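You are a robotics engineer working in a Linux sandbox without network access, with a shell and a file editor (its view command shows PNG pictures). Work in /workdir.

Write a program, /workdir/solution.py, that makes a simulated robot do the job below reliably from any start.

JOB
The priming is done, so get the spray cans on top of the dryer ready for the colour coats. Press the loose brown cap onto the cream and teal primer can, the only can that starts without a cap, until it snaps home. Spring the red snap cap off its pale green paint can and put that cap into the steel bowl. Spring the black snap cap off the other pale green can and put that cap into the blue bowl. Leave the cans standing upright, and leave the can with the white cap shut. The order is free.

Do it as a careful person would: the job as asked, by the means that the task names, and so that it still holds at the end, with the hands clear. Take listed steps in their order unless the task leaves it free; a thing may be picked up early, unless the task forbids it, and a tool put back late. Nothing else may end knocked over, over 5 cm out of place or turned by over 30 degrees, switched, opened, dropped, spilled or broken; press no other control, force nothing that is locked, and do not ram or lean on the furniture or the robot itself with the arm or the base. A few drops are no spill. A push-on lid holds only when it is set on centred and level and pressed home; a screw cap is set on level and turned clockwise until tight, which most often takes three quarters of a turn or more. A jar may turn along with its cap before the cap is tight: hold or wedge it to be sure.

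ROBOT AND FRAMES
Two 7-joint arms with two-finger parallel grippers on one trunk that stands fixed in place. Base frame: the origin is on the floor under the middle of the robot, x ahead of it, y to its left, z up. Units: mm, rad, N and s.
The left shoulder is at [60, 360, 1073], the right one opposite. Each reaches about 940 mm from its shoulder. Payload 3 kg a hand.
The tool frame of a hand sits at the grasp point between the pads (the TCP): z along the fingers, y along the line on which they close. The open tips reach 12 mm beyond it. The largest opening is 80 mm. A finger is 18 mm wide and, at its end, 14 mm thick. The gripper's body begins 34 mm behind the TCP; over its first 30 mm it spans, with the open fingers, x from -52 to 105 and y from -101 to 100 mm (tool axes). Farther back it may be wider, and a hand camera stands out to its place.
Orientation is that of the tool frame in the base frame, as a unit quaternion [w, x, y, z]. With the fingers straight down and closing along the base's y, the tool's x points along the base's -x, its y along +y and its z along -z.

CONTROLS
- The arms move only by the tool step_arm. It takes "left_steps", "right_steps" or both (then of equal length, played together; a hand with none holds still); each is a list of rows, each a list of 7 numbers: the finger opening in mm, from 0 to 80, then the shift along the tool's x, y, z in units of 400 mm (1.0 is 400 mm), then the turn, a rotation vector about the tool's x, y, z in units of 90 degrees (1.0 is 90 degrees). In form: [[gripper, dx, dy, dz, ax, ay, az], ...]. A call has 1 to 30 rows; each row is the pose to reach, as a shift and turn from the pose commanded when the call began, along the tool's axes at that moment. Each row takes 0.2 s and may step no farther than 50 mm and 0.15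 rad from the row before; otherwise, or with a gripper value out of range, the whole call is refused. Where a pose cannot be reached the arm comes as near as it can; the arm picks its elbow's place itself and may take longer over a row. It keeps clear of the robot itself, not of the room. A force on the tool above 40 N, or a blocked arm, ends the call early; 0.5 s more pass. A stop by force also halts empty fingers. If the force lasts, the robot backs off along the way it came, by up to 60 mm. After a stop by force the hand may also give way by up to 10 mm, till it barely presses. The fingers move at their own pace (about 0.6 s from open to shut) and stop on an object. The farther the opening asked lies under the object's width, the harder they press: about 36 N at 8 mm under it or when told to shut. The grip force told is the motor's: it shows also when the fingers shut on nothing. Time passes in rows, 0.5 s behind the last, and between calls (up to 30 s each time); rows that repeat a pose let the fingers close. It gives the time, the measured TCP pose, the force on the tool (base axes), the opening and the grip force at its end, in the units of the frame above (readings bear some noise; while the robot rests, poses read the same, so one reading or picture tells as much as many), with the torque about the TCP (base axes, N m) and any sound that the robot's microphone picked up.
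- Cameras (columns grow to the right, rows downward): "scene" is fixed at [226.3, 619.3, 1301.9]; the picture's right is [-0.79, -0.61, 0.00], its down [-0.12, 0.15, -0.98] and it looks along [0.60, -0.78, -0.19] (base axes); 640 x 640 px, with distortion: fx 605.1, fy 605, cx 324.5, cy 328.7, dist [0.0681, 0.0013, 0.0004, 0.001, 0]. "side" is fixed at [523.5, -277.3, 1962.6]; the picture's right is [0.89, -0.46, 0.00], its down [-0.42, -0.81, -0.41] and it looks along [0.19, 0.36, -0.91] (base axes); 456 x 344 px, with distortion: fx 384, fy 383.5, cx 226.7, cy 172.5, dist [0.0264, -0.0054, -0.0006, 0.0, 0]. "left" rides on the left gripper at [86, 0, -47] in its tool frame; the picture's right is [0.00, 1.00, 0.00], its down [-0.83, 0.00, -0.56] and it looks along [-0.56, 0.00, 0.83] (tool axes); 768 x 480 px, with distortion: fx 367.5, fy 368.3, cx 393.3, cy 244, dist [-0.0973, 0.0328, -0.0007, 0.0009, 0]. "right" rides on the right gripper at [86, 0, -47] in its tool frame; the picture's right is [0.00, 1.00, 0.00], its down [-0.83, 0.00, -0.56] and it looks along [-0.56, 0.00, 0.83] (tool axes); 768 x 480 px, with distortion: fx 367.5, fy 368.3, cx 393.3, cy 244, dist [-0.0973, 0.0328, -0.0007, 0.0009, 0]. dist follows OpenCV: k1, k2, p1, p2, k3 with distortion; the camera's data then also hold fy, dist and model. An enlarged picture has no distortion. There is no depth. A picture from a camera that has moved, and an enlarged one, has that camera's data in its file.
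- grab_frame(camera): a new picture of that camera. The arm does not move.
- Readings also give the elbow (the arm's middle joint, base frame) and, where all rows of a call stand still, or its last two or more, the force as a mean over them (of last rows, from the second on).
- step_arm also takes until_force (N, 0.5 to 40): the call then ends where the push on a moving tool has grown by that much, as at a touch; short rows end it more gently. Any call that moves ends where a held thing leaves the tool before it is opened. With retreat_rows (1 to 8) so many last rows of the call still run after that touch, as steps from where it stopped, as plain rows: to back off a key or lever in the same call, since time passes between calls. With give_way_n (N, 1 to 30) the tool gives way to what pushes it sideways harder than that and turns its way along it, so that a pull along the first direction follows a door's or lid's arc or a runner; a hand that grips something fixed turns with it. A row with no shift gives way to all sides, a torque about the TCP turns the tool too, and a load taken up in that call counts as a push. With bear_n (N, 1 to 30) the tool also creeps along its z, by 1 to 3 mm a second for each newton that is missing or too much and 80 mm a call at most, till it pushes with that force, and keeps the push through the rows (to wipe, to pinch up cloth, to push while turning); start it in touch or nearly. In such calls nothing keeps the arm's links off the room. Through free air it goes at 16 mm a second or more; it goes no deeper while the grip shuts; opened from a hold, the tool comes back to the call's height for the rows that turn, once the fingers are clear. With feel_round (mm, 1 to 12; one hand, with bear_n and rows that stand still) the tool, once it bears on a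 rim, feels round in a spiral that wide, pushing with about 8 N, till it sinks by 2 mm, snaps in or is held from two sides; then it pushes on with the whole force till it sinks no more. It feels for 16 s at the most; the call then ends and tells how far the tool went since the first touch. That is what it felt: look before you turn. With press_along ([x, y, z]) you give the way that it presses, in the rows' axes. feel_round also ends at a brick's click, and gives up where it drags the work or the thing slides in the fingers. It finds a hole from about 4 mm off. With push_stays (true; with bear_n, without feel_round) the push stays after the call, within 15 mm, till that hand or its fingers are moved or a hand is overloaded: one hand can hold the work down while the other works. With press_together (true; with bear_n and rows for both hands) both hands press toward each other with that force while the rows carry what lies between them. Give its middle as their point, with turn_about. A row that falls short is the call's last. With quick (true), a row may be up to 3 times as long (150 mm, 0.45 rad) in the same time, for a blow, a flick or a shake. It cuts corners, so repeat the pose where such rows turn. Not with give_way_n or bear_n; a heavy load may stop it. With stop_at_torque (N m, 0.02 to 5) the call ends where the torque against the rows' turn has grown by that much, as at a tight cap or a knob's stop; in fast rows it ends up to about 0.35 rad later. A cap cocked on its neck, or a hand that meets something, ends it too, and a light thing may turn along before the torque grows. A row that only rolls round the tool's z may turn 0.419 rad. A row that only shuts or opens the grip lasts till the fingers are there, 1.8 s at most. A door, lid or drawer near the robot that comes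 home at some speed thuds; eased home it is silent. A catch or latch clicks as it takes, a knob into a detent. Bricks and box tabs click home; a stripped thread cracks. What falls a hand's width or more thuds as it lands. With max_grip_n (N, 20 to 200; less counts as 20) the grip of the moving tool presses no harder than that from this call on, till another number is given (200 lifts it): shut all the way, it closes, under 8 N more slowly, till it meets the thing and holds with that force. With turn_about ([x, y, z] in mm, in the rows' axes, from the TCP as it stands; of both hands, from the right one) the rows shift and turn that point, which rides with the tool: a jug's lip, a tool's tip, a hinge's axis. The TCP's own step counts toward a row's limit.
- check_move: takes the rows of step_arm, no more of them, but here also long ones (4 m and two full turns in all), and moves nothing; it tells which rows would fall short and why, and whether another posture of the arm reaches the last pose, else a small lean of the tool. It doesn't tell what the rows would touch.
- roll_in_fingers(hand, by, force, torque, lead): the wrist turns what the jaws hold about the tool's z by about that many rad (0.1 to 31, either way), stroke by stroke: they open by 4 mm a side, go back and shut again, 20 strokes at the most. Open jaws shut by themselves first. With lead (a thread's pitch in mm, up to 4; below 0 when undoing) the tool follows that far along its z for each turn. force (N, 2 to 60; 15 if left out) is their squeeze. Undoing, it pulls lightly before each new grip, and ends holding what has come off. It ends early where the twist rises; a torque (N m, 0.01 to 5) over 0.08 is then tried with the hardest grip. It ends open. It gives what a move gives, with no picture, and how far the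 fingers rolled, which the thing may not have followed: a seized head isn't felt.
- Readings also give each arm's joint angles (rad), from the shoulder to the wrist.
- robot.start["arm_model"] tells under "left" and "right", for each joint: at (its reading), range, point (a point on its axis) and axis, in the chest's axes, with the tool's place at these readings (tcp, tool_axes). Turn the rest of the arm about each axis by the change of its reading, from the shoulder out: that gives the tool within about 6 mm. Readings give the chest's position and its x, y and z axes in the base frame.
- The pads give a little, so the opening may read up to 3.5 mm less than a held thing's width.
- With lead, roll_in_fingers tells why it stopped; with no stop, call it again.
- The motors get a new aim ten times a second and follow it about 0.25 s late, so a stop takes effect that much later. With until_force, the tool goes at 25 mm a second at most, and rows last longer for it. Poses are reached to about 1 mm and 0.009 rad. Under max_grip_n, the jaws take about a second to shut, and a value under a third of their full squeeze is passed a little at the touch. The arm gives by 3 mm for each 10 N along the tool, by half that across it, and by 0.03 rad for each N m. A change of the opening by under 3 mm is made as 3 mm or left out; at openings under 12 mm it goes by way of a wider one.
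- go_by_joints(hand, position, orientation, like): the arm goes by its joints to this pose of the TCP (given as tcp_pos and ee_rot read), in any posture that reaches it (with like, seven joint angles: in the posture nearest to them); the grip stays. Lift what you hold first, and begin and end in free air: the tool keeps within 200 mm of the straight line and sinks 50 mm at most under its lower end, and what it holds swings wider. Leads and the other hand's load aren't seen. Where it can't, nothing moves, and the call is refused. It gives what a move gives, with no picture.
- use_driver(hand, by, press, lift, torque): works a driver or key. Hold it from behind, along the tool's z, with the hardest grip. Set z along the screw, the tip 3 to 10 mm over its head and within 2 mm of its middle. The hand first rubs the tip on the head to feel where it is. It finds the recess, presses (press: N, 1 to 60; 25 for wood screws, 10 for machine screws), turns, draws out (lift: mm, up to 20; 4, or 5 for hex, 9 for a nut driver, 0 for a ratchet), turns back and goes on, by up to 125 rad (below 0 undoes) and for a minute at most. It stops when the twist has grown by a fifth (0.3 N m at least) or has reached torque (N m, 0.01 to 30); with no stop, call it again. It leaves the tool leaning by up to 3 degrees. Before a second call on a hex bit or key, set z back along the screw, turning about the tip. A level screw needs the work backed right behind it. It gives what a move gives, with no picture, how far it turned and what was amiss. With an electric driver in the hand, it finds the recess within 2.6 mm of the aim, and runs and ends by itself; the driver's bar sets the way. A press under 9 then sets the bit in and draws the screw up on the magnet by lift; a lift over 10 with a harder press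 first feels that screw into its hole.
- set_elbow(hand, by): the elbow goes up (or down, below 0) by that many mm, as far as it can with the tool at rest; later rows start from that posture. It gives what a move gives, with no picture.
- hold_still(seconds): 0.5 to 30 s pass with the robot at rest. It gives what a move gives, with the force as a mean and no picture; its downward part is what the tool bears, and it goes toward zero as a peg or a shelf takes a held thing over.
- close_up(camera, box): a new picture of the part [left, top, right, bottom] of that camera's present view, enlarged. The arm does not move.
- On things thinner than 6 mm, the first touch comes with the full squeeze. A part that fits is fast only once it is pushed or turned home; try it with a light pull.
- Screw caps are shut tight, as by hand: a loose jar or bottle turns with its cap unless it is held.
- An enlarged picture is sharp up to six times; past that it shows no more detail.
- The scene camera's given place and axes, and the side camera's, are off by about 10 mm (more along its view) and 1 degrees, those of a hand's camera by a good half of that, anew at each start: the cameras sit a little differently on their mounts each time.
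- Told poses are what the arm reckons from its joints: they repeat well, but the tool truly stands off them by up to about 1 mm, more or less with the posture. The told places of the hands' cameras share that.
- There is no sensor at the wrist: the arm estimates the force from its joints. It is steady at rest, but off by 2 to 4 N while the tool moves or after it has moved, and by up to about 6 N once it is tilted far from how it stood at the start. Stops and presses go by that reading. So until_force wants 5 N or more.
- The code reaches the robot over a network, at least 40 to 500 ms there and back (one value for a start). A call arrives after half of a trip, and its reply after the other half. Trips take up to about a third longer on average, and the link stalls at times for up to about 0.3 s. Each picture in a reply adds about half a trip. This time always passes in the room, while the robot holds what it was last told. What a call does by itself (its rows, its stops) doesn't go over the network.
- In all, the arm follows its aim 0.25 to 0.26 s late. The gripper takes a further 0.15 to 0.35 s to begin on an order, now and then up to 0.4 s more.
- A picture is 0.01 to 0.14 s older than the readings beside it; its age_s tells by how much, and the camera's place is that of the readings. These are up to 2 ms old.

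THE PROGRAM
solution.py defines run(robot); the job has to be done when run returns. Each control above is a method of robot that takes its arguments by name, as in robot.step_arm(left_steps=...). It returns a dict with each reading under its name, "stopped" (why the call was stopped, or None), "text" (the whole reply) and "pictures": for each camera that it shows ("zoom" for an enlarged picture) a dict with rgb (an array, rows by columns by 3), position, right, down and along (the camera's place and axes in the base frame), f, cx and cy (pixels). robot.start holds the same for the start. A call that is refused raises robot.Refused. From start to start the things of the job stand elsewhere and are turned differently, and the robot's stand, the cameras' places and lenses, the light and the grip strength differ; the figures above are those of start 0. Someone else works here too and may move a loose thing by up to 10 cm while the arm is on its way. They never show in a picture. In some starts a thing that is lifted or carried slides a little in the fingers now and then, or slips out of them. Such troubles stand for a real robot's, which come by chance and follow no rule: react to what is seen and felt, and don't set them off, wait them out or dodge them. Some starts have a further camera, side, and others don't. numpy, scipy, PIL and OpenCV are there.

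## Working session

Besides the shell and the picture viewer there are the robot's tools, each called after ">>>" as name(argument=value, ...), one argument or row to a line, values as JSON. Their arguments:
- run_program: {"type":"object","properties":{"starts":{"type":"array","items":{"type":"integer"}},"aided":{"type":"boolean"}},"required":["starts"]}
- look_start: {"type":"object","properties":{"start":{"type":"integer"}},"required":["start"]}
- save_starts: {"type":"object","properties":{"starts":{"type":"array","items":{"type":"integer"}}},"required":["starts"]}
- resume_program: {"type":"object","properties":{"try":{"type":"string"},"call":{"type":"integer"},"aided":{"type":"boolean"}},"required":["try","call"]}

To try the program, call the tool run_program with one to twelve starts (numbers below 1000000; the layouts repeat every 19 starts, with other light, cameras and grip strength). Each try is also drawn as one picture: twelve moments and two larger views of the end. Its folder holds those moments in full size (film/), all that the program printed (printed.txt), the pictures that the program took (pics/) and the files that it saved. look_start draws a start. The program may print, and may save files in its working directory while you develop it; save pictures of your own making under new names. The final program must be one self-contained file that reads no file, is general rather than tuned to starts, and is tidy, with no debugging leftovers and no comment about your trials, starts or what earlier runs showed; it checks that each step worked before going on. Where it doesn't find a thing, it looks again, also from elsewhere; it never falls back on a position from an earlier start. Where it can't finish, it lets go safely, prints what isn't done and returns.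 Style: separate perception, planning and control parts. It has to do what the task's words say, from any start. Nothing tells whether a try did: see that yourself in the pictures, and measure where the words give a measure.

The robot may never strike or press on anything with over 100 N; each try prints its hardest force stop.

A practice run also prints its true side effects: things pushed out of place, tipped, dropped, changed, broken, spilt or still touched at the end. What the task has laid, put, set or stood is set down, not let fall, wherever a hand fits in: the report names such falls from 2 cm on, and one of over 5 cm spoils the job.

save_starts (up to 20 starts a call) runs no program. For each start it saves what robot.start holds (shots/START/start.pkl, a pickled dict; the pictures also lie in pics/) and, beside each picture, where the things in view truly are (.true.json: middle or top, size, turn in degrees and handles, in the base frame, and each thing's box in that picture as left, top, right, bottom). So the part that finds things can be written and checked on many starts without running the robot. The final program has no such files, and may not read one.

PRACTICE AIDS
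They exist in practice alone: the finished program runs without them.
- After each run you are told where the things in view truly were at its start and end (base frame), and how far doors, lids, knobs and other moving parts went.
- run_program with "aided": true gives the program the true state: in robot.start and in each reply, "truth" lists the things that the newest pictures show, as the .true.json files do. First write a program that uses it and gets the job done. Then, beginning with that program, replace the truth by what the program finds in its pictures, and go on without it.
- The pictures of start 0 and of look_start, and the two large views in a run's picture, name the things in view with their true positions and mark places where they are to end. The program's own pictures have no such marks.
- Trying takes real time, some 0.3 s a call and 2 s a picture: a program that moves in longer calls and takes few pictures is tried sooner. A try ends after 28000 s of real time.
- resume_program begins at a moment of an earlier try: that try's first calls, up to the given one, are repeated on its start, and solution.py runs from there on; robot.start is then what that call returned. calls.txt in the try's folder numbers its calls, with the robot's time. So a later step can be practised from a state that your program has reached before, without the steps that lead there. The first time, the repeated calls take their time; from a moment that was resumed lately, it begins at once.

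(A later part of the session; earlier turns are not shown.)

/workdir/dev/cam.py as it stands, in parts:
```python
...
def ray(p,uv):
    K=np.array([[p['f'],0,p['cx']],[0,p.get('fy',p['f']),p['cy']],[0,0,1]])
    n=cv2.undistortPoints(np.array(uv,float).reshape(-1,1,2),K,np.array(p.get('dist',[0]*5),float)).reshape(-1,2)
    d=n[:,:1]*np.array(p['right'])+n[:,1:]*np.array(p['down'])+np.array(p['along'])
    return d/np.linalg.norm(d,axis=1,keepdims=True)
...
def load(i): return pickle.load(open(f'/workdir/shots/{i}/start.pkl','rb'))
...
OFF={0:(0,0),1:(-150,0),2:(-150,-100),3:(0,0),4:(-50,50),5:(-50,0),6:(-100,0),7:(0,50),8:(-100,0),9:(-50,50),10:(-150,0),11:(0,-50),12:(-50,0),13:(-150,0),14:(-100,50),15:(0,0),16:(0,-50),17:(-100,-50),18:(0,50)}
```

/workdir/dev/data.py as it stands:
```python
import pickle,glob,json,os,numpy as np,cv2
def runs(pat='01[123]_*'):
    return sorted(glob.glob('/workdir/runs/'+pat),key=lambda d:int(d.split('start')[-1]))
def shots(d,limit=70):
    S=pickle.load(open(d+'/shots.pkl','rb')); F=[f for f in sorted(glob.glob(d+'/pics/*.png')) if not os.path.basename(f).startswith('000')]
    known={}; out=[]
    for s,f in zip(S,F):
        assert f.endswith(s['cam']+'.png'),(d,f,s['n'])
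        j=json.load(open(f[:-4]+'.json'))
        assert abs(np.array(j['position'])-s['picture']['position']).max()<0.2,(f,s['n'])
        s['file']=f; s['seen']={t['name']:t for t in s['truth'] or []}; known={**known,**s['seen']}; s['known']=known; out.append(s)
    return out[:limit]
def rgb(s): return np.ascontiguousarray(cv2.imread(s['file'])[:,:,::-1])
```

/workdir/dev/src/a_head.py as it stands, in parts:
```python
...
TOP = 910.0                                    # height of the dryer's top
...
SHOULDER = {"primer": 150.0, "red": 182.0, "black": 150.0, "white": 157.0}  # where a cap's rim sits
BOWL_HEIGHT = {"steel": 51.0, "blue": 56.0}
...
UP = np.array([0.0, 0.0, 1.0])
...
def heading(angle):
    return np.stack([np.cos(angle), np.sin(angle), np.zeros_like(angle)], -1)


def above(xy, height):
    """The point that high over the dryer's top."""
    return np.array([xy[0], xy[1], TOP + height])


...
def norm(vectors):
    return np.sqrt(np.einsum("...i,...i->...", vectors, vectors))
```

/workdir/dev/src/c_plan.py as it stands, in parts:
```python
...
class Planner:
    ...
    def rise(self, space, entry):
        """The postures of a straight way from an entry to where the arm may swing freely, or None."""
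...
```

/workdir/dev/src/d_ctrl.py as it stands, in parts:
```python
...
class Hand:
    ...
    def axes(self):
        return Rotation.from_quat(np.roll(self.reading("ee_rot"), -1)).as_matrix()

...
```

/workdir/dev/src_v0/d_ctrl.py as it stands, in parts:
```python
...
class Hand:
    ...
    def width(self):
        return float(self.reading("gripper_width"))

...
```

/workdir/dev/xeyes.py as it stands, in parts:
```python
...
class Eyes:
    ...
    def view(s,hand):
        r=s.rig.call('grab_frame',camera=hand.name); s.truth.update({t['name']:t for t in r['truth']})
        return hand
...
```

View /tmp/a.png

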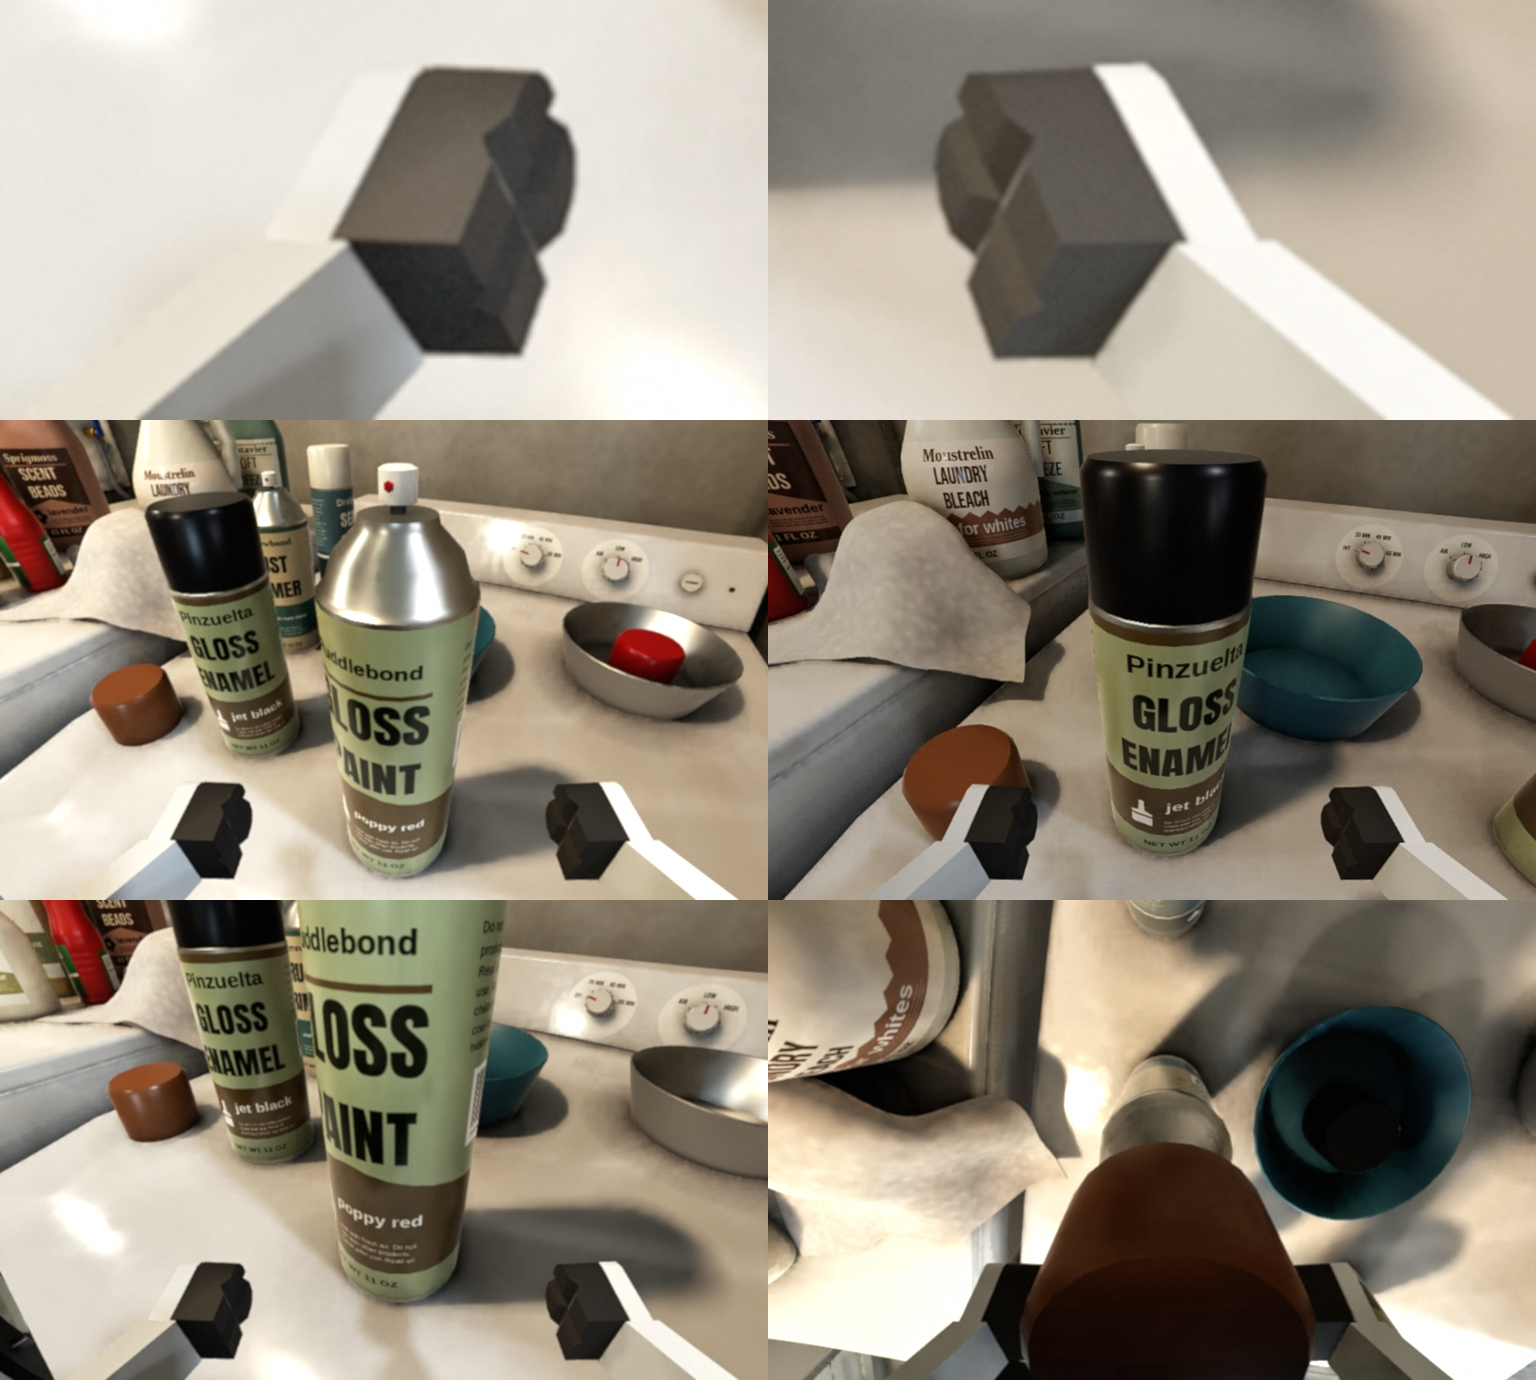

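```bash
cd /workdir && cat > dev/src/b1.py <<'E'
# ======================================================================================
# Perception
# ======================================================================================

class Shape:
    """A body of revolution. Each point of its profile is (radius, height, the colour from there on), from the
    bottom up. The profile's points that are named in lines show as lines also away from the silhouette."""

    def __init__(self, profile, lines=(), hollow=False):
        self.profile = np.array([(0, profile[0][1])] + [p[:2] for p in profile] + [(0, profile[-1][1])], float)
        self.colours = [None] + [p[2] for p in profile]
        self.lines, self.hollow = [k + 1 for k in lines], hollow

    def outline(self, eye, spacing=4.0):
        """Points and tangents of the lines that are seen from eye, all in the shape's own frame."""
        (radii, heights), (widening, rise) = self.profile.T, np.diff(self.profile, axis=0).T
        away, azimuth = np.hypot(eye[0], eye[1]), np.arctan2(eye[1], eye[0])
        threshold = radii[:-1] * rise + widening * (eye[2] - heights[:-1])
        points, tangents = [], []
        for k in range(1, len(radii) - 1):
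            angles = np.linspace(0, 2 * np.pi, int(2 * np.pi * radii[k] / spacing), endpoint=False)
            below, over = (rise[j] * away * np.cos(angles) > threshold[j] for j in (k - 1, k))
            angles = azimuth + angles[below | over if k in self.lines else below != over]
            points.append(radii[k] * heading(angles) + heights[k] * UP)
            tangents.append(heading(angles + np.pi / 2))
            if abs(threshold[k]) < rise[k] * away:
                count = int(np.hypot(rise[k], widening[k]) / spacing)
                for side in (-1, 1):
                    outward = heading(azimuth + side * np.arccos(threshold[k] / (rise[k] * away)))
                    along = widening[k] * outward + rise[k] * UP
                    points.append(radii[k] * outward + heights[k] * UP + np.outer(np.arange(count) + 0.5, along) / max(count, 1))
                    tangents.append(np.tile(along / norm(along), (count, 1)))
        return np.vstack(points), np.vstack(tangents)


class Wires:
    """A shape that is given by straight edges, each a list of corners."""

    def __init__(self, edges, spacing):
        pieces = [(np.array(a, float), np.subtract(b, a)) for edge in edges for a, b in zip(edge, edge[1:])]
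        shares = [np.linspace(0, 1, int(norm(along) / spacing) + 2)[1:-1] for _, along in pieces]
        self.points = np.vstack([a + np.outer(s, along) for (a, along), s in zip(pieces, shares)])
        self.tangents = np.vstack([np.tile(along / norm(along), (len(s), 1)) for (_, along), s in zip(pieces, shares)])

    def outline(self, eye):
        return self.points, self.tangents


class View:
    """A picture of a hand's camera. Its mount is the camera's shift and turn from the place that is told."""

    def __init__(self, picture, mount):
        self.picture, self.mount = picture, mount
        self.told_axes = np.column_stack([picture[key] for key in ("right", "down", "along")])
        self.size = np.array(picture["rgb"].shape[1::-1])
        self.shades = cv2.GaussianBlur(np.log(picture["rgb"].astype(np.float32) + 25), (0, 0), 0.8)

    @property
    def eye(self):
        return self.picture["position"] + self.told_axes @ self.mount[:3]

    def project(self, points, nudge=0.0):
        """Pixels of points; nudge is added to the mount. Points far out of sight get pixels far outside."""
        picture, mount = self.picture, self.mount + nudge
        own = ((points - picture["position"]) @ self.told_axes - mount[:3]) @ Rotation.from_rotvec(mount[3:]).as_matrix()
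        x, y = np.moveaxis(own[..., :2] / own[..., 2:].clip(1), -1, 0).clip(-2, 2)
        (k1, k2, p1, p2, k3), r2 = picture["dist"], x * x + y * y
        radial = 1 + r2 * (k1 + r2 * (k2 + r2 * k3)) * (r2 < 3) + 1e3 * (own[..., 2] < 20)
        return np.stack([picture["cx"] + picture["f"] * (x * radial + 2 * p1 * x * y + p2 * (r2 + 2 * x * x)),
                         picture["cy"] + picture["fy"] * (y * radial + 2 * p2 * x * y + p1 * (r2 + 2 * y * y))], -1)

    def shows(self, pixels):
        return ((pixels > 3) & (pixels < self.size - 4)).all(-1)

    def sample(self, pixels):
        flat = pixels.reshape(len(pixels), -1, 2).astype(np.float32)
        return cv2.remap(self.shades, flat, None, cv2.INTER_LINEAR, borderMode=cv2.BORDER_REPLICATE).reshape(pixels.shape[:-1] + (3,))


FAINT_EDGE = 0.012             # change of the log brightness per pixel at which an edge counts half


class Trace:
    """The edges that a view shows near an outline: for each point of it, a few offsets across it and strengths."""

    def __init__(self, view, shape, place, axes, reach, is_hidden=None):
        points, tangents = shape.outline((view.eye - place) @ axes)
        placed = place + points @ axes.T
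        pixels = view.project(placed)
        seen = view.shows(pixels)
        if is_hidden:
            seen[seen] = ~is_hidden(placed[seen], pixels[seen])
        self.view, self.points, self.pixels = view, points[seen], pixels[seen]
        along = view.project(placed[seen] + 0.1 * tangents[seen] @ axes.T) - self.pixels
        along /= norm(along)[:, None] + 1e-9
        self.normals = along[:, ::-1] * [1, -1]
        self.scale = view.picture["f"] / norm(placed[seen] - view.eye)
        self.slack = 0.8 + 0.45 * self.scale
        self.offsets, self.strengths = self._edges(along, reach) if seen.any() else np.zeros((2, 0, 6))

    def _edges(self, along, reach):
        span = int(min(reach * self.scale.max(), 45)) + 5
        steps = np.arange(-span, span + 1.0)
        lines = self.pixels[:, None] + steps[:, None] * self.normals[:, None]
        shades = self.view.sample(lines[:, :, None] + np.array([-2.0, 0.0, 2.0])[:, None] * along[:, None, None])
        across = (np.gradient(shades.mean(2), axis=1) ** 2).mean(-1)
        lengthwise = (((shades[:, :, 2] - shades[:, :, 0]) / 4) ** 2).mean(-1)
        before, peak, after = np.sqrt([across[:, :-2], across[:, 1:-1], across[:, 2:]])
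        nearby = maximum_filter1d(across, 7)
        strengths = (across / (0.6 * across + 0.4 * nearby + 3 * lengthwise + FAINT_EDGE ** 2))[:, 1:-1]
        strengths *= (peak > before) & (peak >= after) & self.view.shows(lines[:, 1:-1])
        offsets = steps[1:-1] + ((after - before) / (2 * (2 * peak - before - after) + 1e-9)).clip(-0.5, 0.5)
        best = np.argsort(abs(steps[1:-1]) / span * 0.3 - strengths, 1)[:, :6]
        return np.take_along_axis(offsets, best, 1), np.take_along_axis(strengths, best, 1)

    def shifts(self, place, axes, nudge=0.0):
        """How far the outline's points move across it when the shape is put there."""
        return ((self.view.project(place + self.points @ axes.T, nudge) - self.pixels) * self.normals).sum(-1)


def fit_edges(traces, shifts, spread, search=True):
    """The values that bring the outlines onto edges, and each point's support there. shifts(values) tells how
    the outlines move; the values are expected within about spread of zero."""
    offsets, strengths, slack = (np.concatenate([getattr(t, part) for t in traces]) for part in ("offsets", "strengths", "slack"))
    rest = shifts(0 * spread)
    slopes = np.column_stack([(shifts(0.05 * step) - rest) / 0.05 for step in np.diag(spread)])
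    values, rng = np.zeros(len(spread)), np.random.default_rng(0)

    def pulls(misses, width, pick=slice(None)):
        return strengths[pick] * np.exp(-0.5 * (misses / width[pick, None]) ** 2)

    some = rng.permutation(len(slack))[:250]
    for share in (0.8, 0.35, 0.15) * search:
        trials = values + share * rng.normal(size=(200 * len(spread), len(spread)))
        trials[0] = values
        misses = offsets[some] - (rest[some] + trials @ slopes[some].T)[..., None]
        support = pulls(misses, slack + 0.15 * share * norm(slopes), some).max(-1).mean(-1)
        values = trials[(support * np.exp(-0.02 * norm(trials) ** 2)).argmax()]
    for widening in (1.5, 1.0, 1.0) if search else (5.0, 4.0, 3.0, 2.5, 2.0, 1.5, 1.0, 1.0, 1.0):
        misses = offsets - shifts(values * spread)[:, None]
        pull = pulls(misses, slack * widening)
        miss = np.take_along_axis(misses, pull.argmax(1)[:, None], 1)[:, 0]
        weighted = slopes.T * (0.2 * pull.max(1) / slack ** 2)
        values = values + np.linalg.solve(weighted @ slopes + np.eye(len(spread)), weighted @ miss - values)
    return values * spread, pulls(offsets - shifts(values * spread)[:, None], slack).max(1)
E
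cat > dev/pv.py <<'E'
import sys; sys.path.insert(0,'/workdir/dev')
from data import *
from scipy.ndimage import maximum_filter1d
for f in ('a_head','b1'): exec(compile(open(f'/workdir/dev/src/{f}.py').read(),f,'exec'))
np.set_printoptions(precision=2,suppress=True,linewidth=200)
I=np.eye(3)
CAPP=[(32.5,-24,None),(32,21,None),(29,24,None)]
DOME=[(33,0,None),(26,17,None),(15,30,None),(7,30,None),(7,44,None)]
def can(n,capped):
    s=SHOULDER[n]
    return Shape([(33,0,None)]+([(r,z+s+24,c) for r,z,c in CAPP] if capped else [(r,z+s,c) for r,z,c in DOME]),lines=[1])
CAP=Shape(CAPP)
def bowl(n): return Shape([(68,0,None),(85,BOWL_HEIGHT[n],None)],lines=[1])
TN={'primer':'primer can','red':'red paint can','black':'black paint can','steel':'dog food bowl','blue':'dog water bowl'}
def things(s):
    k=s['known']; out={}
    for n in ('primer','red','black'):
        c=k.get(TN[n]+' cap'); xy=np.array(k[TN[n]]['centre'][:2])
        capped=c is not None and abs(c['centre'][2]-TOP-SHOULDER[n]-24)<4 and norm(xy-c['centre'][:2])<5
        out[n]=(can(n,capped),above(xy,0))
        if c and c['centre'][2]<940 and c['tilt']<3: out[n+' cap']=(CAP,np.array(c['centre']))
    for n in ('steel','blue'): out[n]=(bowl(n),above(k[TN[n]]['centre'],0))
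    return out
def mkview(s,mounts):
    v=View({**s['picture'],'rgb':rgb(s)},mounts[s['cam']]); v.s=s; v.name=s['cam']; return v
def overlay(v,items,z=1,box=None,gam=0.8):
    im=(255*(v.picture['rgb'][:,:,::-1]/255.)**gam).astype(np.uint8); x0,y0=0,0
    if box: x0,y0,x1,y1=box; im=im[y0:y1,x0:x1]
    im=cv2.resize(im,None,fx=z,fy=z,interpolation=cv2.INTER_CUBIC)
    for sh,pl,ax in items:
        p,_=sh.outline((v.eye-pl)@ax)
        for u in v.project(pl+p@ax.T):
            u=(u-[x0,y0]+0.5)*z-0.5
            if abs(u).max()<5000: cv2.circle(im,tuple(np.round(u*16).astype(int).tolist()),16,(255,0,255),-1,cv2.LINE_AA,4)
    return im
def truecal(d):
    S=shots(d); mounts={'left':np.zeros(6),'right':np.zeros(6)}; V=[mkview(s,mounts) for s in S[:46]]; sup={}
    for h in mounts:
        for it in range(3):
            T=[]
            for v in [v for v in V if v.name==h][:4 if it==0 else 99]:
                for n,(sh,pl) in things(v.s).items():
                    if norm(pl+100*UP-v.eye)>140: T.append((Trace(v,sh,pl,I,16 if it<2 else 5),pl))
            val,su=fit_edges([t for t,_ in T],lambda x:np.concatenate([t.shifts(pl,I,x) for t,pl in T]),np.array([5,5,5,.01,.01,.01]),search=False)
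            mounts[h]+=val; sup[h]=su.mean()
    return mounts,V,sup
E
cat > /tmp/t.py <<'E'
exec(open('/workdir/dev/pv.py').read())
import time
M={}
for d in runs():
    t=time.time(); m,V,su=truecal(d); M[d]=m
    print(d[-11:],*[f"{h[0]} {m[h][:3].round(1)} {np.degrees(m[h][3:]).round(2)} {su[h]:.2f}" for h in m],round(time.time()-t))
pickle.dump(M,open('/workdir/dev/mounts.pkl','wb'))
E
OMP_NUM_THREADS=1 python /tmp/t.py
```

```text
/011_start0 l [ 4.3  1.  -5.6] [0.12 0.4  0.72] 0.57 r [-4.   3.8 -1.8] [-0.45  0.5  -0.32] 0.51 3
/013_start1 l [ 1.1  6.8 -4.3] [ 0.75 -0.3   0.21] 0.55 r [-0.   2.1  6.7] [-0.15  0.05  0.2 ] 0.47 3
/013_start2 l [-2.3 -2.7 -9.8] [-0.29  0.66 -0.01] 0.50 r [-0.6 -2.5  1.9] [-0.26  0.8  -0.2 ] 0.51 2
/013_start3 l [-3.1 -0.3 -4.5] [ 0.48 -0.05  0.65] 0.59 r [ 7.   0.2 -7.1] [-0.19  0.07  0.18] 0.55 3
/013_start4 l [2.5 0.3 1.7] [ 0.01  0.46 -0.34] 0.51 r [-2.6  7.2 -3.1] [-0.47  0.42  0.74] 0.50 3
/012_start5 l [-0.1  2.7 -9.6] [-0.32  0.58 -0.34] 0.42 r [1.5 2.1 2.2] [-0.11  0.62  0.14] 0.48 3
/013_start6 l [ 3.5 -1.1  9. ] [-0.38 -0.37 -0.82] 0.42 r [ 2.9  3.6 -2.6] [-0.1  -0.17 -0.28] 0.48 2
/013_start7 l [-2.   2.4  1.5] [-0.17 -0.08  0.05] 0.44 r [-6.5  0.1 -0.5] [-0.08  0.48 -0.55] 0.47 3
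/012_start8 l [ -7.1  -2.8 -12.9] [-0.39  0.1  -0.11] 0.47 r [-0.9 -1.4 -1.7] [-0.25 -0.02  0.44] 0.54 3
/013_start9 l [-4.2 -3.   1.9] [ 0.52 -0.17  0.25] 0.55 r [-4.4  5.4  5.3] [-0.43 -0.03  0.47] 0.52 2
013_start10 l [-0.7  1.2  6. ] [ 0.62  0.68 -0.2 ] 0.51 r [-2.1 -1.5 16.2] [ 0.05 -0.76 -0.02] 0.46 2
012_start11 l [-4.4 -1.4  1.9] [ 0.19  0.44 -0.49] 0.55 r [  0.2   1.5 -12.6] [ 0.25  0.59 -0.05] 0.52 3
012_start12 l [ -0.3 -12.4   1.5] [0.02 0.14 0.34] 0.42 r [-1.4  3.4 -5.5] [ 0.64  0.09 -0.44] 0.47 3
012_start13 l [ 0.4  1.1 -6.6] [-0.44  0.11 -0.07] 0.50 r [-0.8 -0.2 -6.1] [ 0.15  0.26 -0.36] 0.51 3
013_start14 l [ 2.1 -0.8 -0.8] [ 0.24  0.33 -0.12] 0.49 r [2.5 0.6 3. ] [ 0.54 -0.36 -0.29] 0.44 2
013_start15 l [-6.2  1.2 -0.5] [-0.94  0.27  0.11] 0.56 r [-3.9  1.7 -0.8] [-0.2  -0.03 -0.16] 0.48 2
012_start16 l [-2.   2.  -7.6] [ 0.36  0.02 -0.19] 0.52 r [ 2.1  3.5 -9. ] [-0.02  0.08 -0.46] 0.49 2
013_start17 l [-7.2 -4.6 -9.5] [0.08 0.8  0.14] 0.51 r [2.3 2.1 4.4] [ 0.04  0.01 -0.39] 0.50 2
013_start18 l [ 2.6 -1.2  3.3] [ 0.34  0.57 -0.3 ] 0.51 r [ 0.1  3.9 -1.6] [-0.35  0.51  0.33] 0.44 3
```

```bash
cd /workdir && cat > /tmp/t.py <<'E'
exec(open('/workdir/dev/pv.py').read())
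M=pickle.load(open('/workdir/dev/mounts.pkl','rb')); d='/workdir/runs/013_start7'
S={s['file'][-13:-4].lstrip('/'):s for s in shots(d)}
ims=[]
for k,box,z in (('103_left',(290,30,546,222),3),('103_left',(520,140,768,326),3),('129_right',(280,20,536,212),3),('129_right',(450,150,706,342),3),('215_left',(260,170,516,362),3),('103_left',(70,200,326,392),3)):
    v=mkview(S[k],M[d]); im=overlay(v,[(sh,pl,I) for sh,pl in things(v.s).values()],z,box); ims.append(cv2.resize(im,(768,576)))
cv2.imwrite('/tmp/a.png',np.vstack([np.hstack(ims[i:i+2]) for i in (0,2,4)]))
E
OMP_NUM_THREADS=1 python /tmp/t.py
```

```text
(no output)
```

View /tmp/a.png

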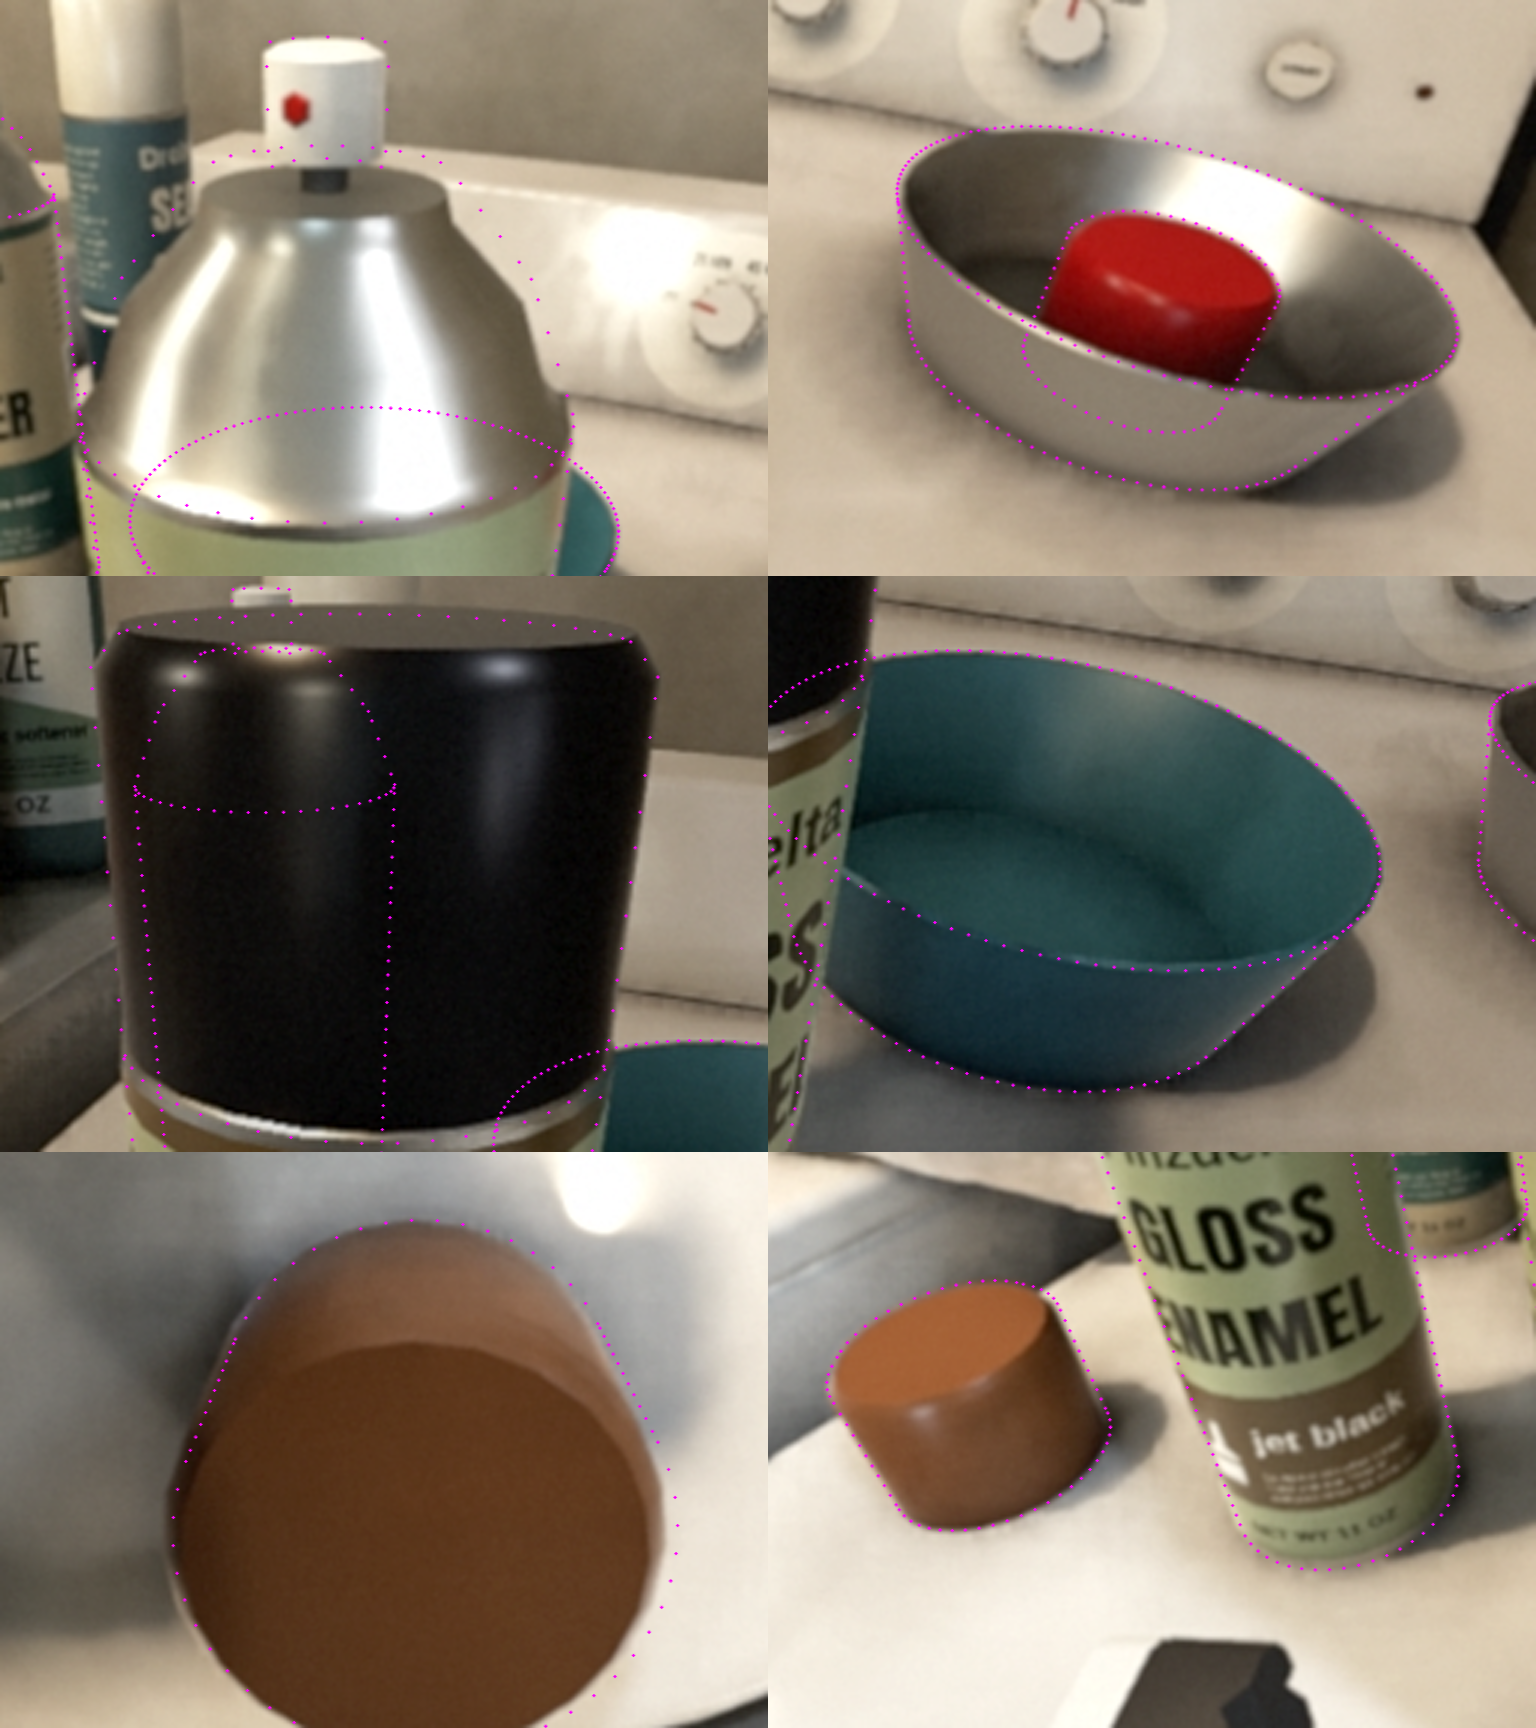

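```bash
cd /workdir && cat > /tmp/t.py <<'E'
exec(open('/workdir/dev/pv.py').read())
from cam import OFF
M=pickle.load(open('/workdir/dev/mounts.pkl','rb'))
rows=[]
for d in [runs()[i] for i in (0,3,8,12)]:
    S=shots(d)[:44]; i=int(d.split('start')[-1]); tex=[]
    V=[mkview(s,M[d]) for s in S]
    for n in ('red','black','primer','white'):
        A,Z=np.meshgrid(np.linspace(-np.pi,np.pi,200),np.arange(235,-5,-1.)); st=[]
        for v in V:
            if n=='white': xy=np.array(OFF[i])+[990,200]; yaw=0; r=29
            else: t=v.s['known'][TN[n]]; xy=t['centre'][:2]; yaw=np.radians(t['yaw']); r=33
            P=above(xy,0)+r*heading(A+yaw)+Z[...,None]*UP; e=v.eye-P; c=(e*heading(A+yaw)).sum(-1)/norm(e)
            u=v.project(P); im=cv2.remap(v.picture['rgb'],u.astype(np.float32),None,cv2.INTER_LINEAR).astype(float)
            im[(c<0.35)|~v.shows(u)]=np.nan; st.append(im)
        import warnings; warnings.simplefilter('ignore')
        t=np.nan_to_num(np.nanmedian(st,0)).astype(np.uint8)[:,:,::-1].copy()
        for z in range(0,235,10): t[235-z,:(8 if z%50 else 20)]=(0,0,255)
        tex.append(t)
    rows.append(np.hstack(tex))
cv2.imwrite('/tmp/a.png',cv2.resize(np.vstack(rows),None,fx=1.6,fy=1.6))
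E
OMP_NUM_THREADS=1 python /tmp/t.py
cat > /tmp/u.py <<'E'
exec(open('/workdir/dev/pv.py').read())
M=pickle.load(open('/workdir/dev/mounts.pkl','rb'))
DOME[:]=[(33,0,None),(29.5,1.5,None),(25.5,14.5,None),(15,24,None),(14.5,27.5,None),(6.6,27.5,None),(6.6,44,None)]
C={'dome':[],'cap':[]}
for d in runs()[::2]:
    for s in shots(d)[:44]:
        v=mkview(s,M[d])
        for n,(sh,pl) in things(s).items():
            if n in('steel','blue'): continue
            top=pl+(0 if 'cap' in n else SHOULDER[n]+20)*UP
            if 110<norm(top-v.eye)<260 and v.shows(v.project(top)) and not s['grasp'][s['cam']][0]:
                t=Trace(v,sh,pl,I,6); x,su=fit_edges([t],lambda x:t.shifts(pl+x,I),np.array([2,2,.7]))
                if su.mean()>0.35: C['dome' if len(sh.profile)>7 else 'cap'].append((v,n,pl+x,top+x))
for key,prof in (('dome',DOME),('cap',CAPP)):
    L=C[key][:50]; print(key,len(C[key]))
    def score():
        tot=[]
        for v,n,pl,top in L:
            sh=Shape(prof); o=top-(0 if 'cap' in n else 20 if key=='dome' else -4)*UP
            t=Trace(v,sh,o,I,1); tot+=list((t.strengths*np.exp(-.5*(t.offsets/t.slack[:,None]*1.5)**2)).max(1))
        return np.mean(tot)
    best=score(); print(best)
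    for step in (1,.5,.25):
        for k in range(len(prof)):
            for j in (0,1):
                if key=='dome' and k in(0,5): continue
                for sg in (1,-1):
                    while True:
                        old=prof[k]; p=list(old); p[j]+=sg*step; prof[k]=tuple(p); sc=score()
                        if sc>best+0.001: best=sc
                        else: prof[k]=old; break
    print(best,prof)
E
OMP_NUM_THREADS=1 python /tmp/u.py
```

```text
dome 37
0.38047551638995736
0.4810328451452771 [(33, 0, None), (32.0, 1.5, None), (25.5, 14.5, None), (18, 23, None), (15.25, 27.5, None), (6.6, 27.5, None), (6.85, 44, None)]
cap 95
0.6385029192712944
0.6852274904237747 [(32.5, -24, None), (31.5, 20.5, None), (29.25, 24, None)]
```

View /tmp/a.png

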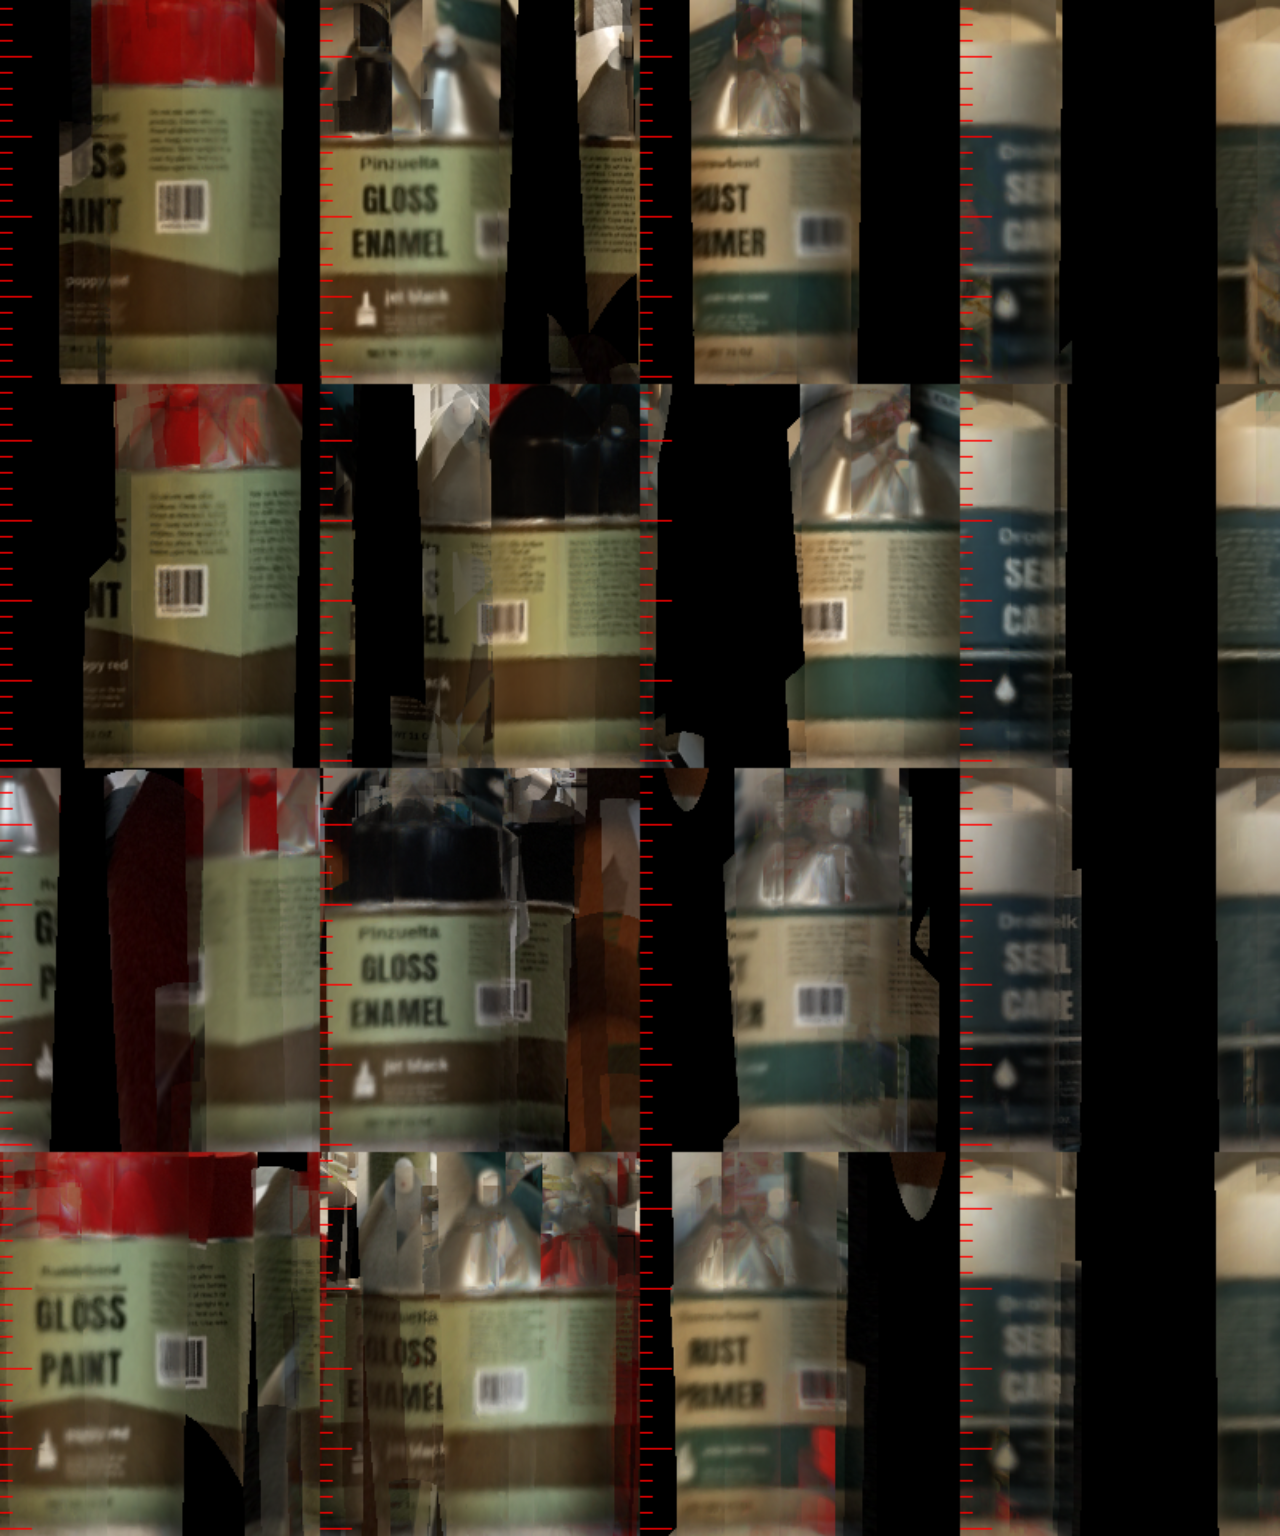

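```bash
cd /workdir && python - <<'E'
import re
s=open('dev/pv.py').read()
s=s.replace("CAPP=[(32.5,-24,None),(32,21,None),(29,24,None)]","CAPP=[(32.5,-24,None),(31.5,20.5,None),(29.3,24,None)]")
s=s.replace("DOME=[(33,0,None),(26,17,None),(15,30,None),(7,30,None),(7,44,None)]","DOME=[(33,0,None),(30,3,None),(25.5,14.5,None),(15,25,None),(14.8,27.5,None),(6.7,27.5,None),(6.7,44,None)]")
s+='''
def tool(s,h=None):
    r=s['reply']; h=h or s['cam']; return np.array(r[h+'_tcp_pos']),Rotation.from_quat(np.roll(r[h+'_ee_rot'],-1)).as_matrix()
'''
open('dev/pv.py','w').write(s)
E
cat > /tmp/t.py <<'E'
exec(open('/workdir/dev/pv.py').read())
import cam
M={d:truecal(d)[0] for d in runs()}; pickle.dump(M,open('/workdir/dev/mounts.pkl','wb'))
d='/workdir/runs/013_start7'
S={s['file'][-13:-4].lstrip('/'):s for s in shots(d)}; s=S['039_left']; v=mkview(s,M[d]); P,A=tool(s)
print((v.picture['position']-P)@A, (v.told_axes.T@A).round(3))
R=v.told_axes@Rotation.from_rotvec(v.mount[3:]).as_matrix()
p={**v.picture,'position':v.eye,'right':R[:,0],'down':R[:,1],'along':R[:,2]}
for off,pts in ((60,[(428,68,9),(540,71,9),(333,238,9),(423,353,-9),(523,354,-9),(546,283,-9)]),(490,[(325,66,9),(204,73,9),(416,240,9),(328,357,-9),(229,358,-9),(200,288,-9)])):
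    for x,y,X in pts:
        r=cam.ray(p,[(off+(x+.5)/3-.5,340+(y+.5)/3-.5)])[0]@A; o=(v.eye-P)@A
        print(o+r*(X-o[0])/r[0])
E
OMP_NUM_THREADS=1 python /tmp/t.py
```

```text
[ 85.31   0.24 -46.77] [[ 0.    1.    0.  ]
 [-0.83  0.   -0.56]
 [-0.56 -0.    0.83]]
[  9.   -48.72   9.  ]
[  9.   -39.2    9.02]
[  9.   -49.55  -5.99]
[ -9.   -48.95  -5.67]
[ -9.   -40.62  -5.42]
[ -9.   -40.64   0.62]
[ 9.   48.67  9.29]
[ 9.   38.27  8.91]
[ 9.   48.62 -5.99]
[-9.   48.47 -5.83]
[-9.   40.27 -5.62]
[-9.   39.89  0.3 ]
```

```bash
cd /workdir && cat > /tmp/t.py <<'E'
exec(open('/workdir/dev/pv.py').read())
from cam import OFF
M=pickle.load(open('/workdir/dev/mounts.pkl','rb'))
def feat(sh): return np.stack([sh.mean(-1),sh[...,0]-sh[...,1],sh[...,1]-sh[...,2]],-1)
D={}
G=np.mgrid[60:580:20,40:600:20,0:1].reshape(3,-1).T.astype(float)
for d in runs():
    i=int(d.split('start')[-1]); V=[mkview(s,M[d]) for s in shots(d)[:44]]; tab=G+[500+OFF[i][0],-370+OFF[i][1],910]
    W={}
    for h in ('left','right'):
        w=[]
        for v in [v for v in V if v.name==h]:
            u=v.project(tab); u=u[v.shows(u)]
            if len(u)>300: w.append(feat(np.percentile(v.sample(u),70,axis=0)))
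        W[h]=np.median(w[:4],0)
        if i in (0,7,13): print(i,h,np.array(w)[:12,0],W[h],np.std(w,0))
    o=np.array([(v.picture['position']-tool(v.s)[0])@tool(v.s)[1] for v in V]); 
    if i<4: print(o.mean(0),o.std(0))
    for k,v in enumerate(V):
        th=things(v.s); far=k<8
        def add(c,P):
            u=v.project(P); u=u[v.shows(u)]
            if len(u): D.setdefault((c,far),[]).append(feat(v.sample(u))-W[v.name])
        def side(xy,zs,r=33):
            a=np.arctan2(*(v.eye[:2]-xy[:2])[::-1])+np.linspace(-.9,.9,5)
            if norm(v.eye[:2]-xy[:2])<90: return np.zeros((0,3))+1e5
            return (above(xy,0)+r*heading(a)[:,None]+np.array(zs)[:,None]*UP).reshape(-1,3)
        for n in ('red','black','primer'):
            sh,pl=th[n]; 
            if len(side(pl,[1]))==0: continue
            add('cream' if n=='primer' else 'green',side(pl,[12,90,110,135])); add('teal' if n=='primer' else 'band',side(pl,[34,46,58]))
            add(n+'cap' if len(sh.profile)<8 else 'dome',side(pl,SHOULDER[n]+np.array([8,14]),32 if len(sh.profile)<8 else 27))
            if len(sh.profile)<8: add(n+'cap',pl+(SHOULDER[n]+48)*UP+18*heading(np.arange(6.)))
            if n+' cap' in th:
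                c=th[n+' cap'][1]; add(n+'cap',c+24*UP+18*heading(np.arange(6.)))
                if n=='primer' and len(side(c,[1])): add(n+'cap',side(c,[16,32],32))
        for n in ('blue','steel'): add(n,th[n][1]+50*UP+70*heading(np.arange(12.)*.52))
        w=np.array(OFF[i])+[990.,200]
        if len(side(w,[1])): add('navy',side(w,[90,120,150],29)); add('whitecap',side(w,[170,190],29))
        if far: add('table',tab[::7]); add('all',v.eye+300*(v.told_axes@np.vstack([np.random.uniform(-1,1,100),np.random.uniform(-.6,.3,100),np.ones(100)])).T)
D={k:np.vstack(x) for k,x in D.items()}; pickle.dump(D,open('/tmp/col.pkl','wb'))
names=sorted({k[0] for k in D}); ims=[]
for n in names:
    x=np.vstack([D[k] for k in D if k[0]==n]); print(n,len(x),np.percentile(x,[15,50,85],axis=0).T.round(2).tolist())
    h=np.histogram2d(x[:,2],x[:,1],(120,180),((-.6,.6),(-.8,1.6)))[0]; h2=np.histogram2d(x[:,0],x[:,1],(90,180),((-2.2,.5),(-.8,1.6)))[0]
    im=np.vstack([np.sqrt(q/q.max())[::-1] for q in (h,h2)]); im=cv2.applyColorMap((255*im).astype(np.uint8),cv2.COLORMAP_INFERNO); im[60]=im[120]=im[:,60]=im[:,0]=90
    im=cv2.resize(im,None,fx=1.7,fy=1.7); cv2.putText(im,n,(150,20),0,.7,(255,255,255),2); ims.append(im)
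while len(ims)%5: ims.append(ims[0]*0)
cv2.imwrite('/tmp/a.png',np.vstack([np.hstack(ims[i:i+5]) for i in range(0,len(ims),5)]))
E
OMP_NUM_THREADS=1 python /tmp/t.py
```

```text
0 left [5.18 5.06 5.03 5.05 5.08 4.94 4.92 4.93 4.51 5.14 5.1  5.  ] [5.06 0.14 0.22] [0.18 0.02 0.02]
0 right [5.2  5.13 5.13 5.08 5.14 5.07 4.13 5.09 5.17 5.06 4.99 5.16] [5.13 0.11 0.24] [0.23 0.01 0.02]
[ 85.83   0.01 -47.21] [0.52 0.5  0.46]
[ 85.49  -0.25 -47.2 ] [0.23 0.32 0.38]
[ 85.82  -0.01 -47.25] [0.38 0.35 0.51]
[ 85.76  -0.18 -47.27] [0.6  0.38 0.31]
7 left [5.38 5.31 5.29 5.3  5.28 5.15 5.08 5.37 5.4  5.3  5.24 5.35] [5.3  0.1  0.16] [0.12 0.03 0.03]
7 right [5.19 5.2  5.07 5.18 5.07 4.68 4.81 4.98 5.21 5.11 5.06 4.8 ] [5.19 0.11 0.14] [0.17 0.05 0.04]
13 left [5.29 5.28 5.33 5.32 5.25 5.27 5.15 5.16 5.39 5.25 5.18 5.18] [5.31 0.04 0.07] [0.15 0.01 0.01]
13 right [5.21 5.22 5.19 5.23 5.19 5.15 5.19 5.16 5.35 5.25 5.1  5.13] [5.22 0.03 0.06] [0.06 0.02 0.03]
all 15200 [[-0.77, -0.13, 0.18], [-0.08, -0.02, 0.03], [-0.11, -0.03, 0.06]]
band 17369 [[-1.13, -0.77, -0.38], [0.0, 0.06, 0.13], [0.02, 0.12, 0.21]]
blackcap 7466 [[-1.83, -1.72, -1.35], [-0.09, -0.05, -0.0], [-0.15, -0.1, -0.04]]
blue 7914 [[-1.69, -1.11, -0.73], [-0.54, -0.44, -0.09], [-0.21, -0.14, -0.08]]
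cream 11989 [[-0.97, -0.38, -0.04], [-0.06, -0.0, 0.05], [-0.01, 0.08, 0.15]]
dome 10318 [[-0.82, -0.26, 0.26], [-0.11, -0.03, 0.02], [-0.12, -0.02, 0.04]]
green 23300 [[-0.84, -0.38, -0.09], [-0.13, -0.08, -0.02], [0.02, 0.11, 0.2]]
navy 8827 [[-1.08, -0.75, -0.51], [-0.29, -0.18, -0.05], [-0.16, -0.08, -0.01]]
primercap 7207 [[-1.14, -0.78, -0.54], [-0.03, 0.31, 0.45], [0.02, 0.2, 0.35]]
redcap 5892 [[-1.31, -1.14, -0.89], [0.93, 1.31, 1.46], [-0.14, -0.08, -0.03]]
steel 7523 [[-1.51, -1.03, -0.21], [-0.06, -0.01, 0.05], [-0.09, -0.02, 0.03]]
table 15397 [[-1.02, -0.18, 0.14], [-0.09, -0.02, 0.03], [-0.12, -0.02, 0.03]]
teal 9181 [[-1.2, -0.75, -0.43], [-0.33, -0.21, -0.08], [-0.09, -0.02, 0.05]]
whitecap 5467 [[-0.46, -0.01, 0.15], [-0.06, -0.03, 0.0], [-0.07, -0.01, 0.05]]
```

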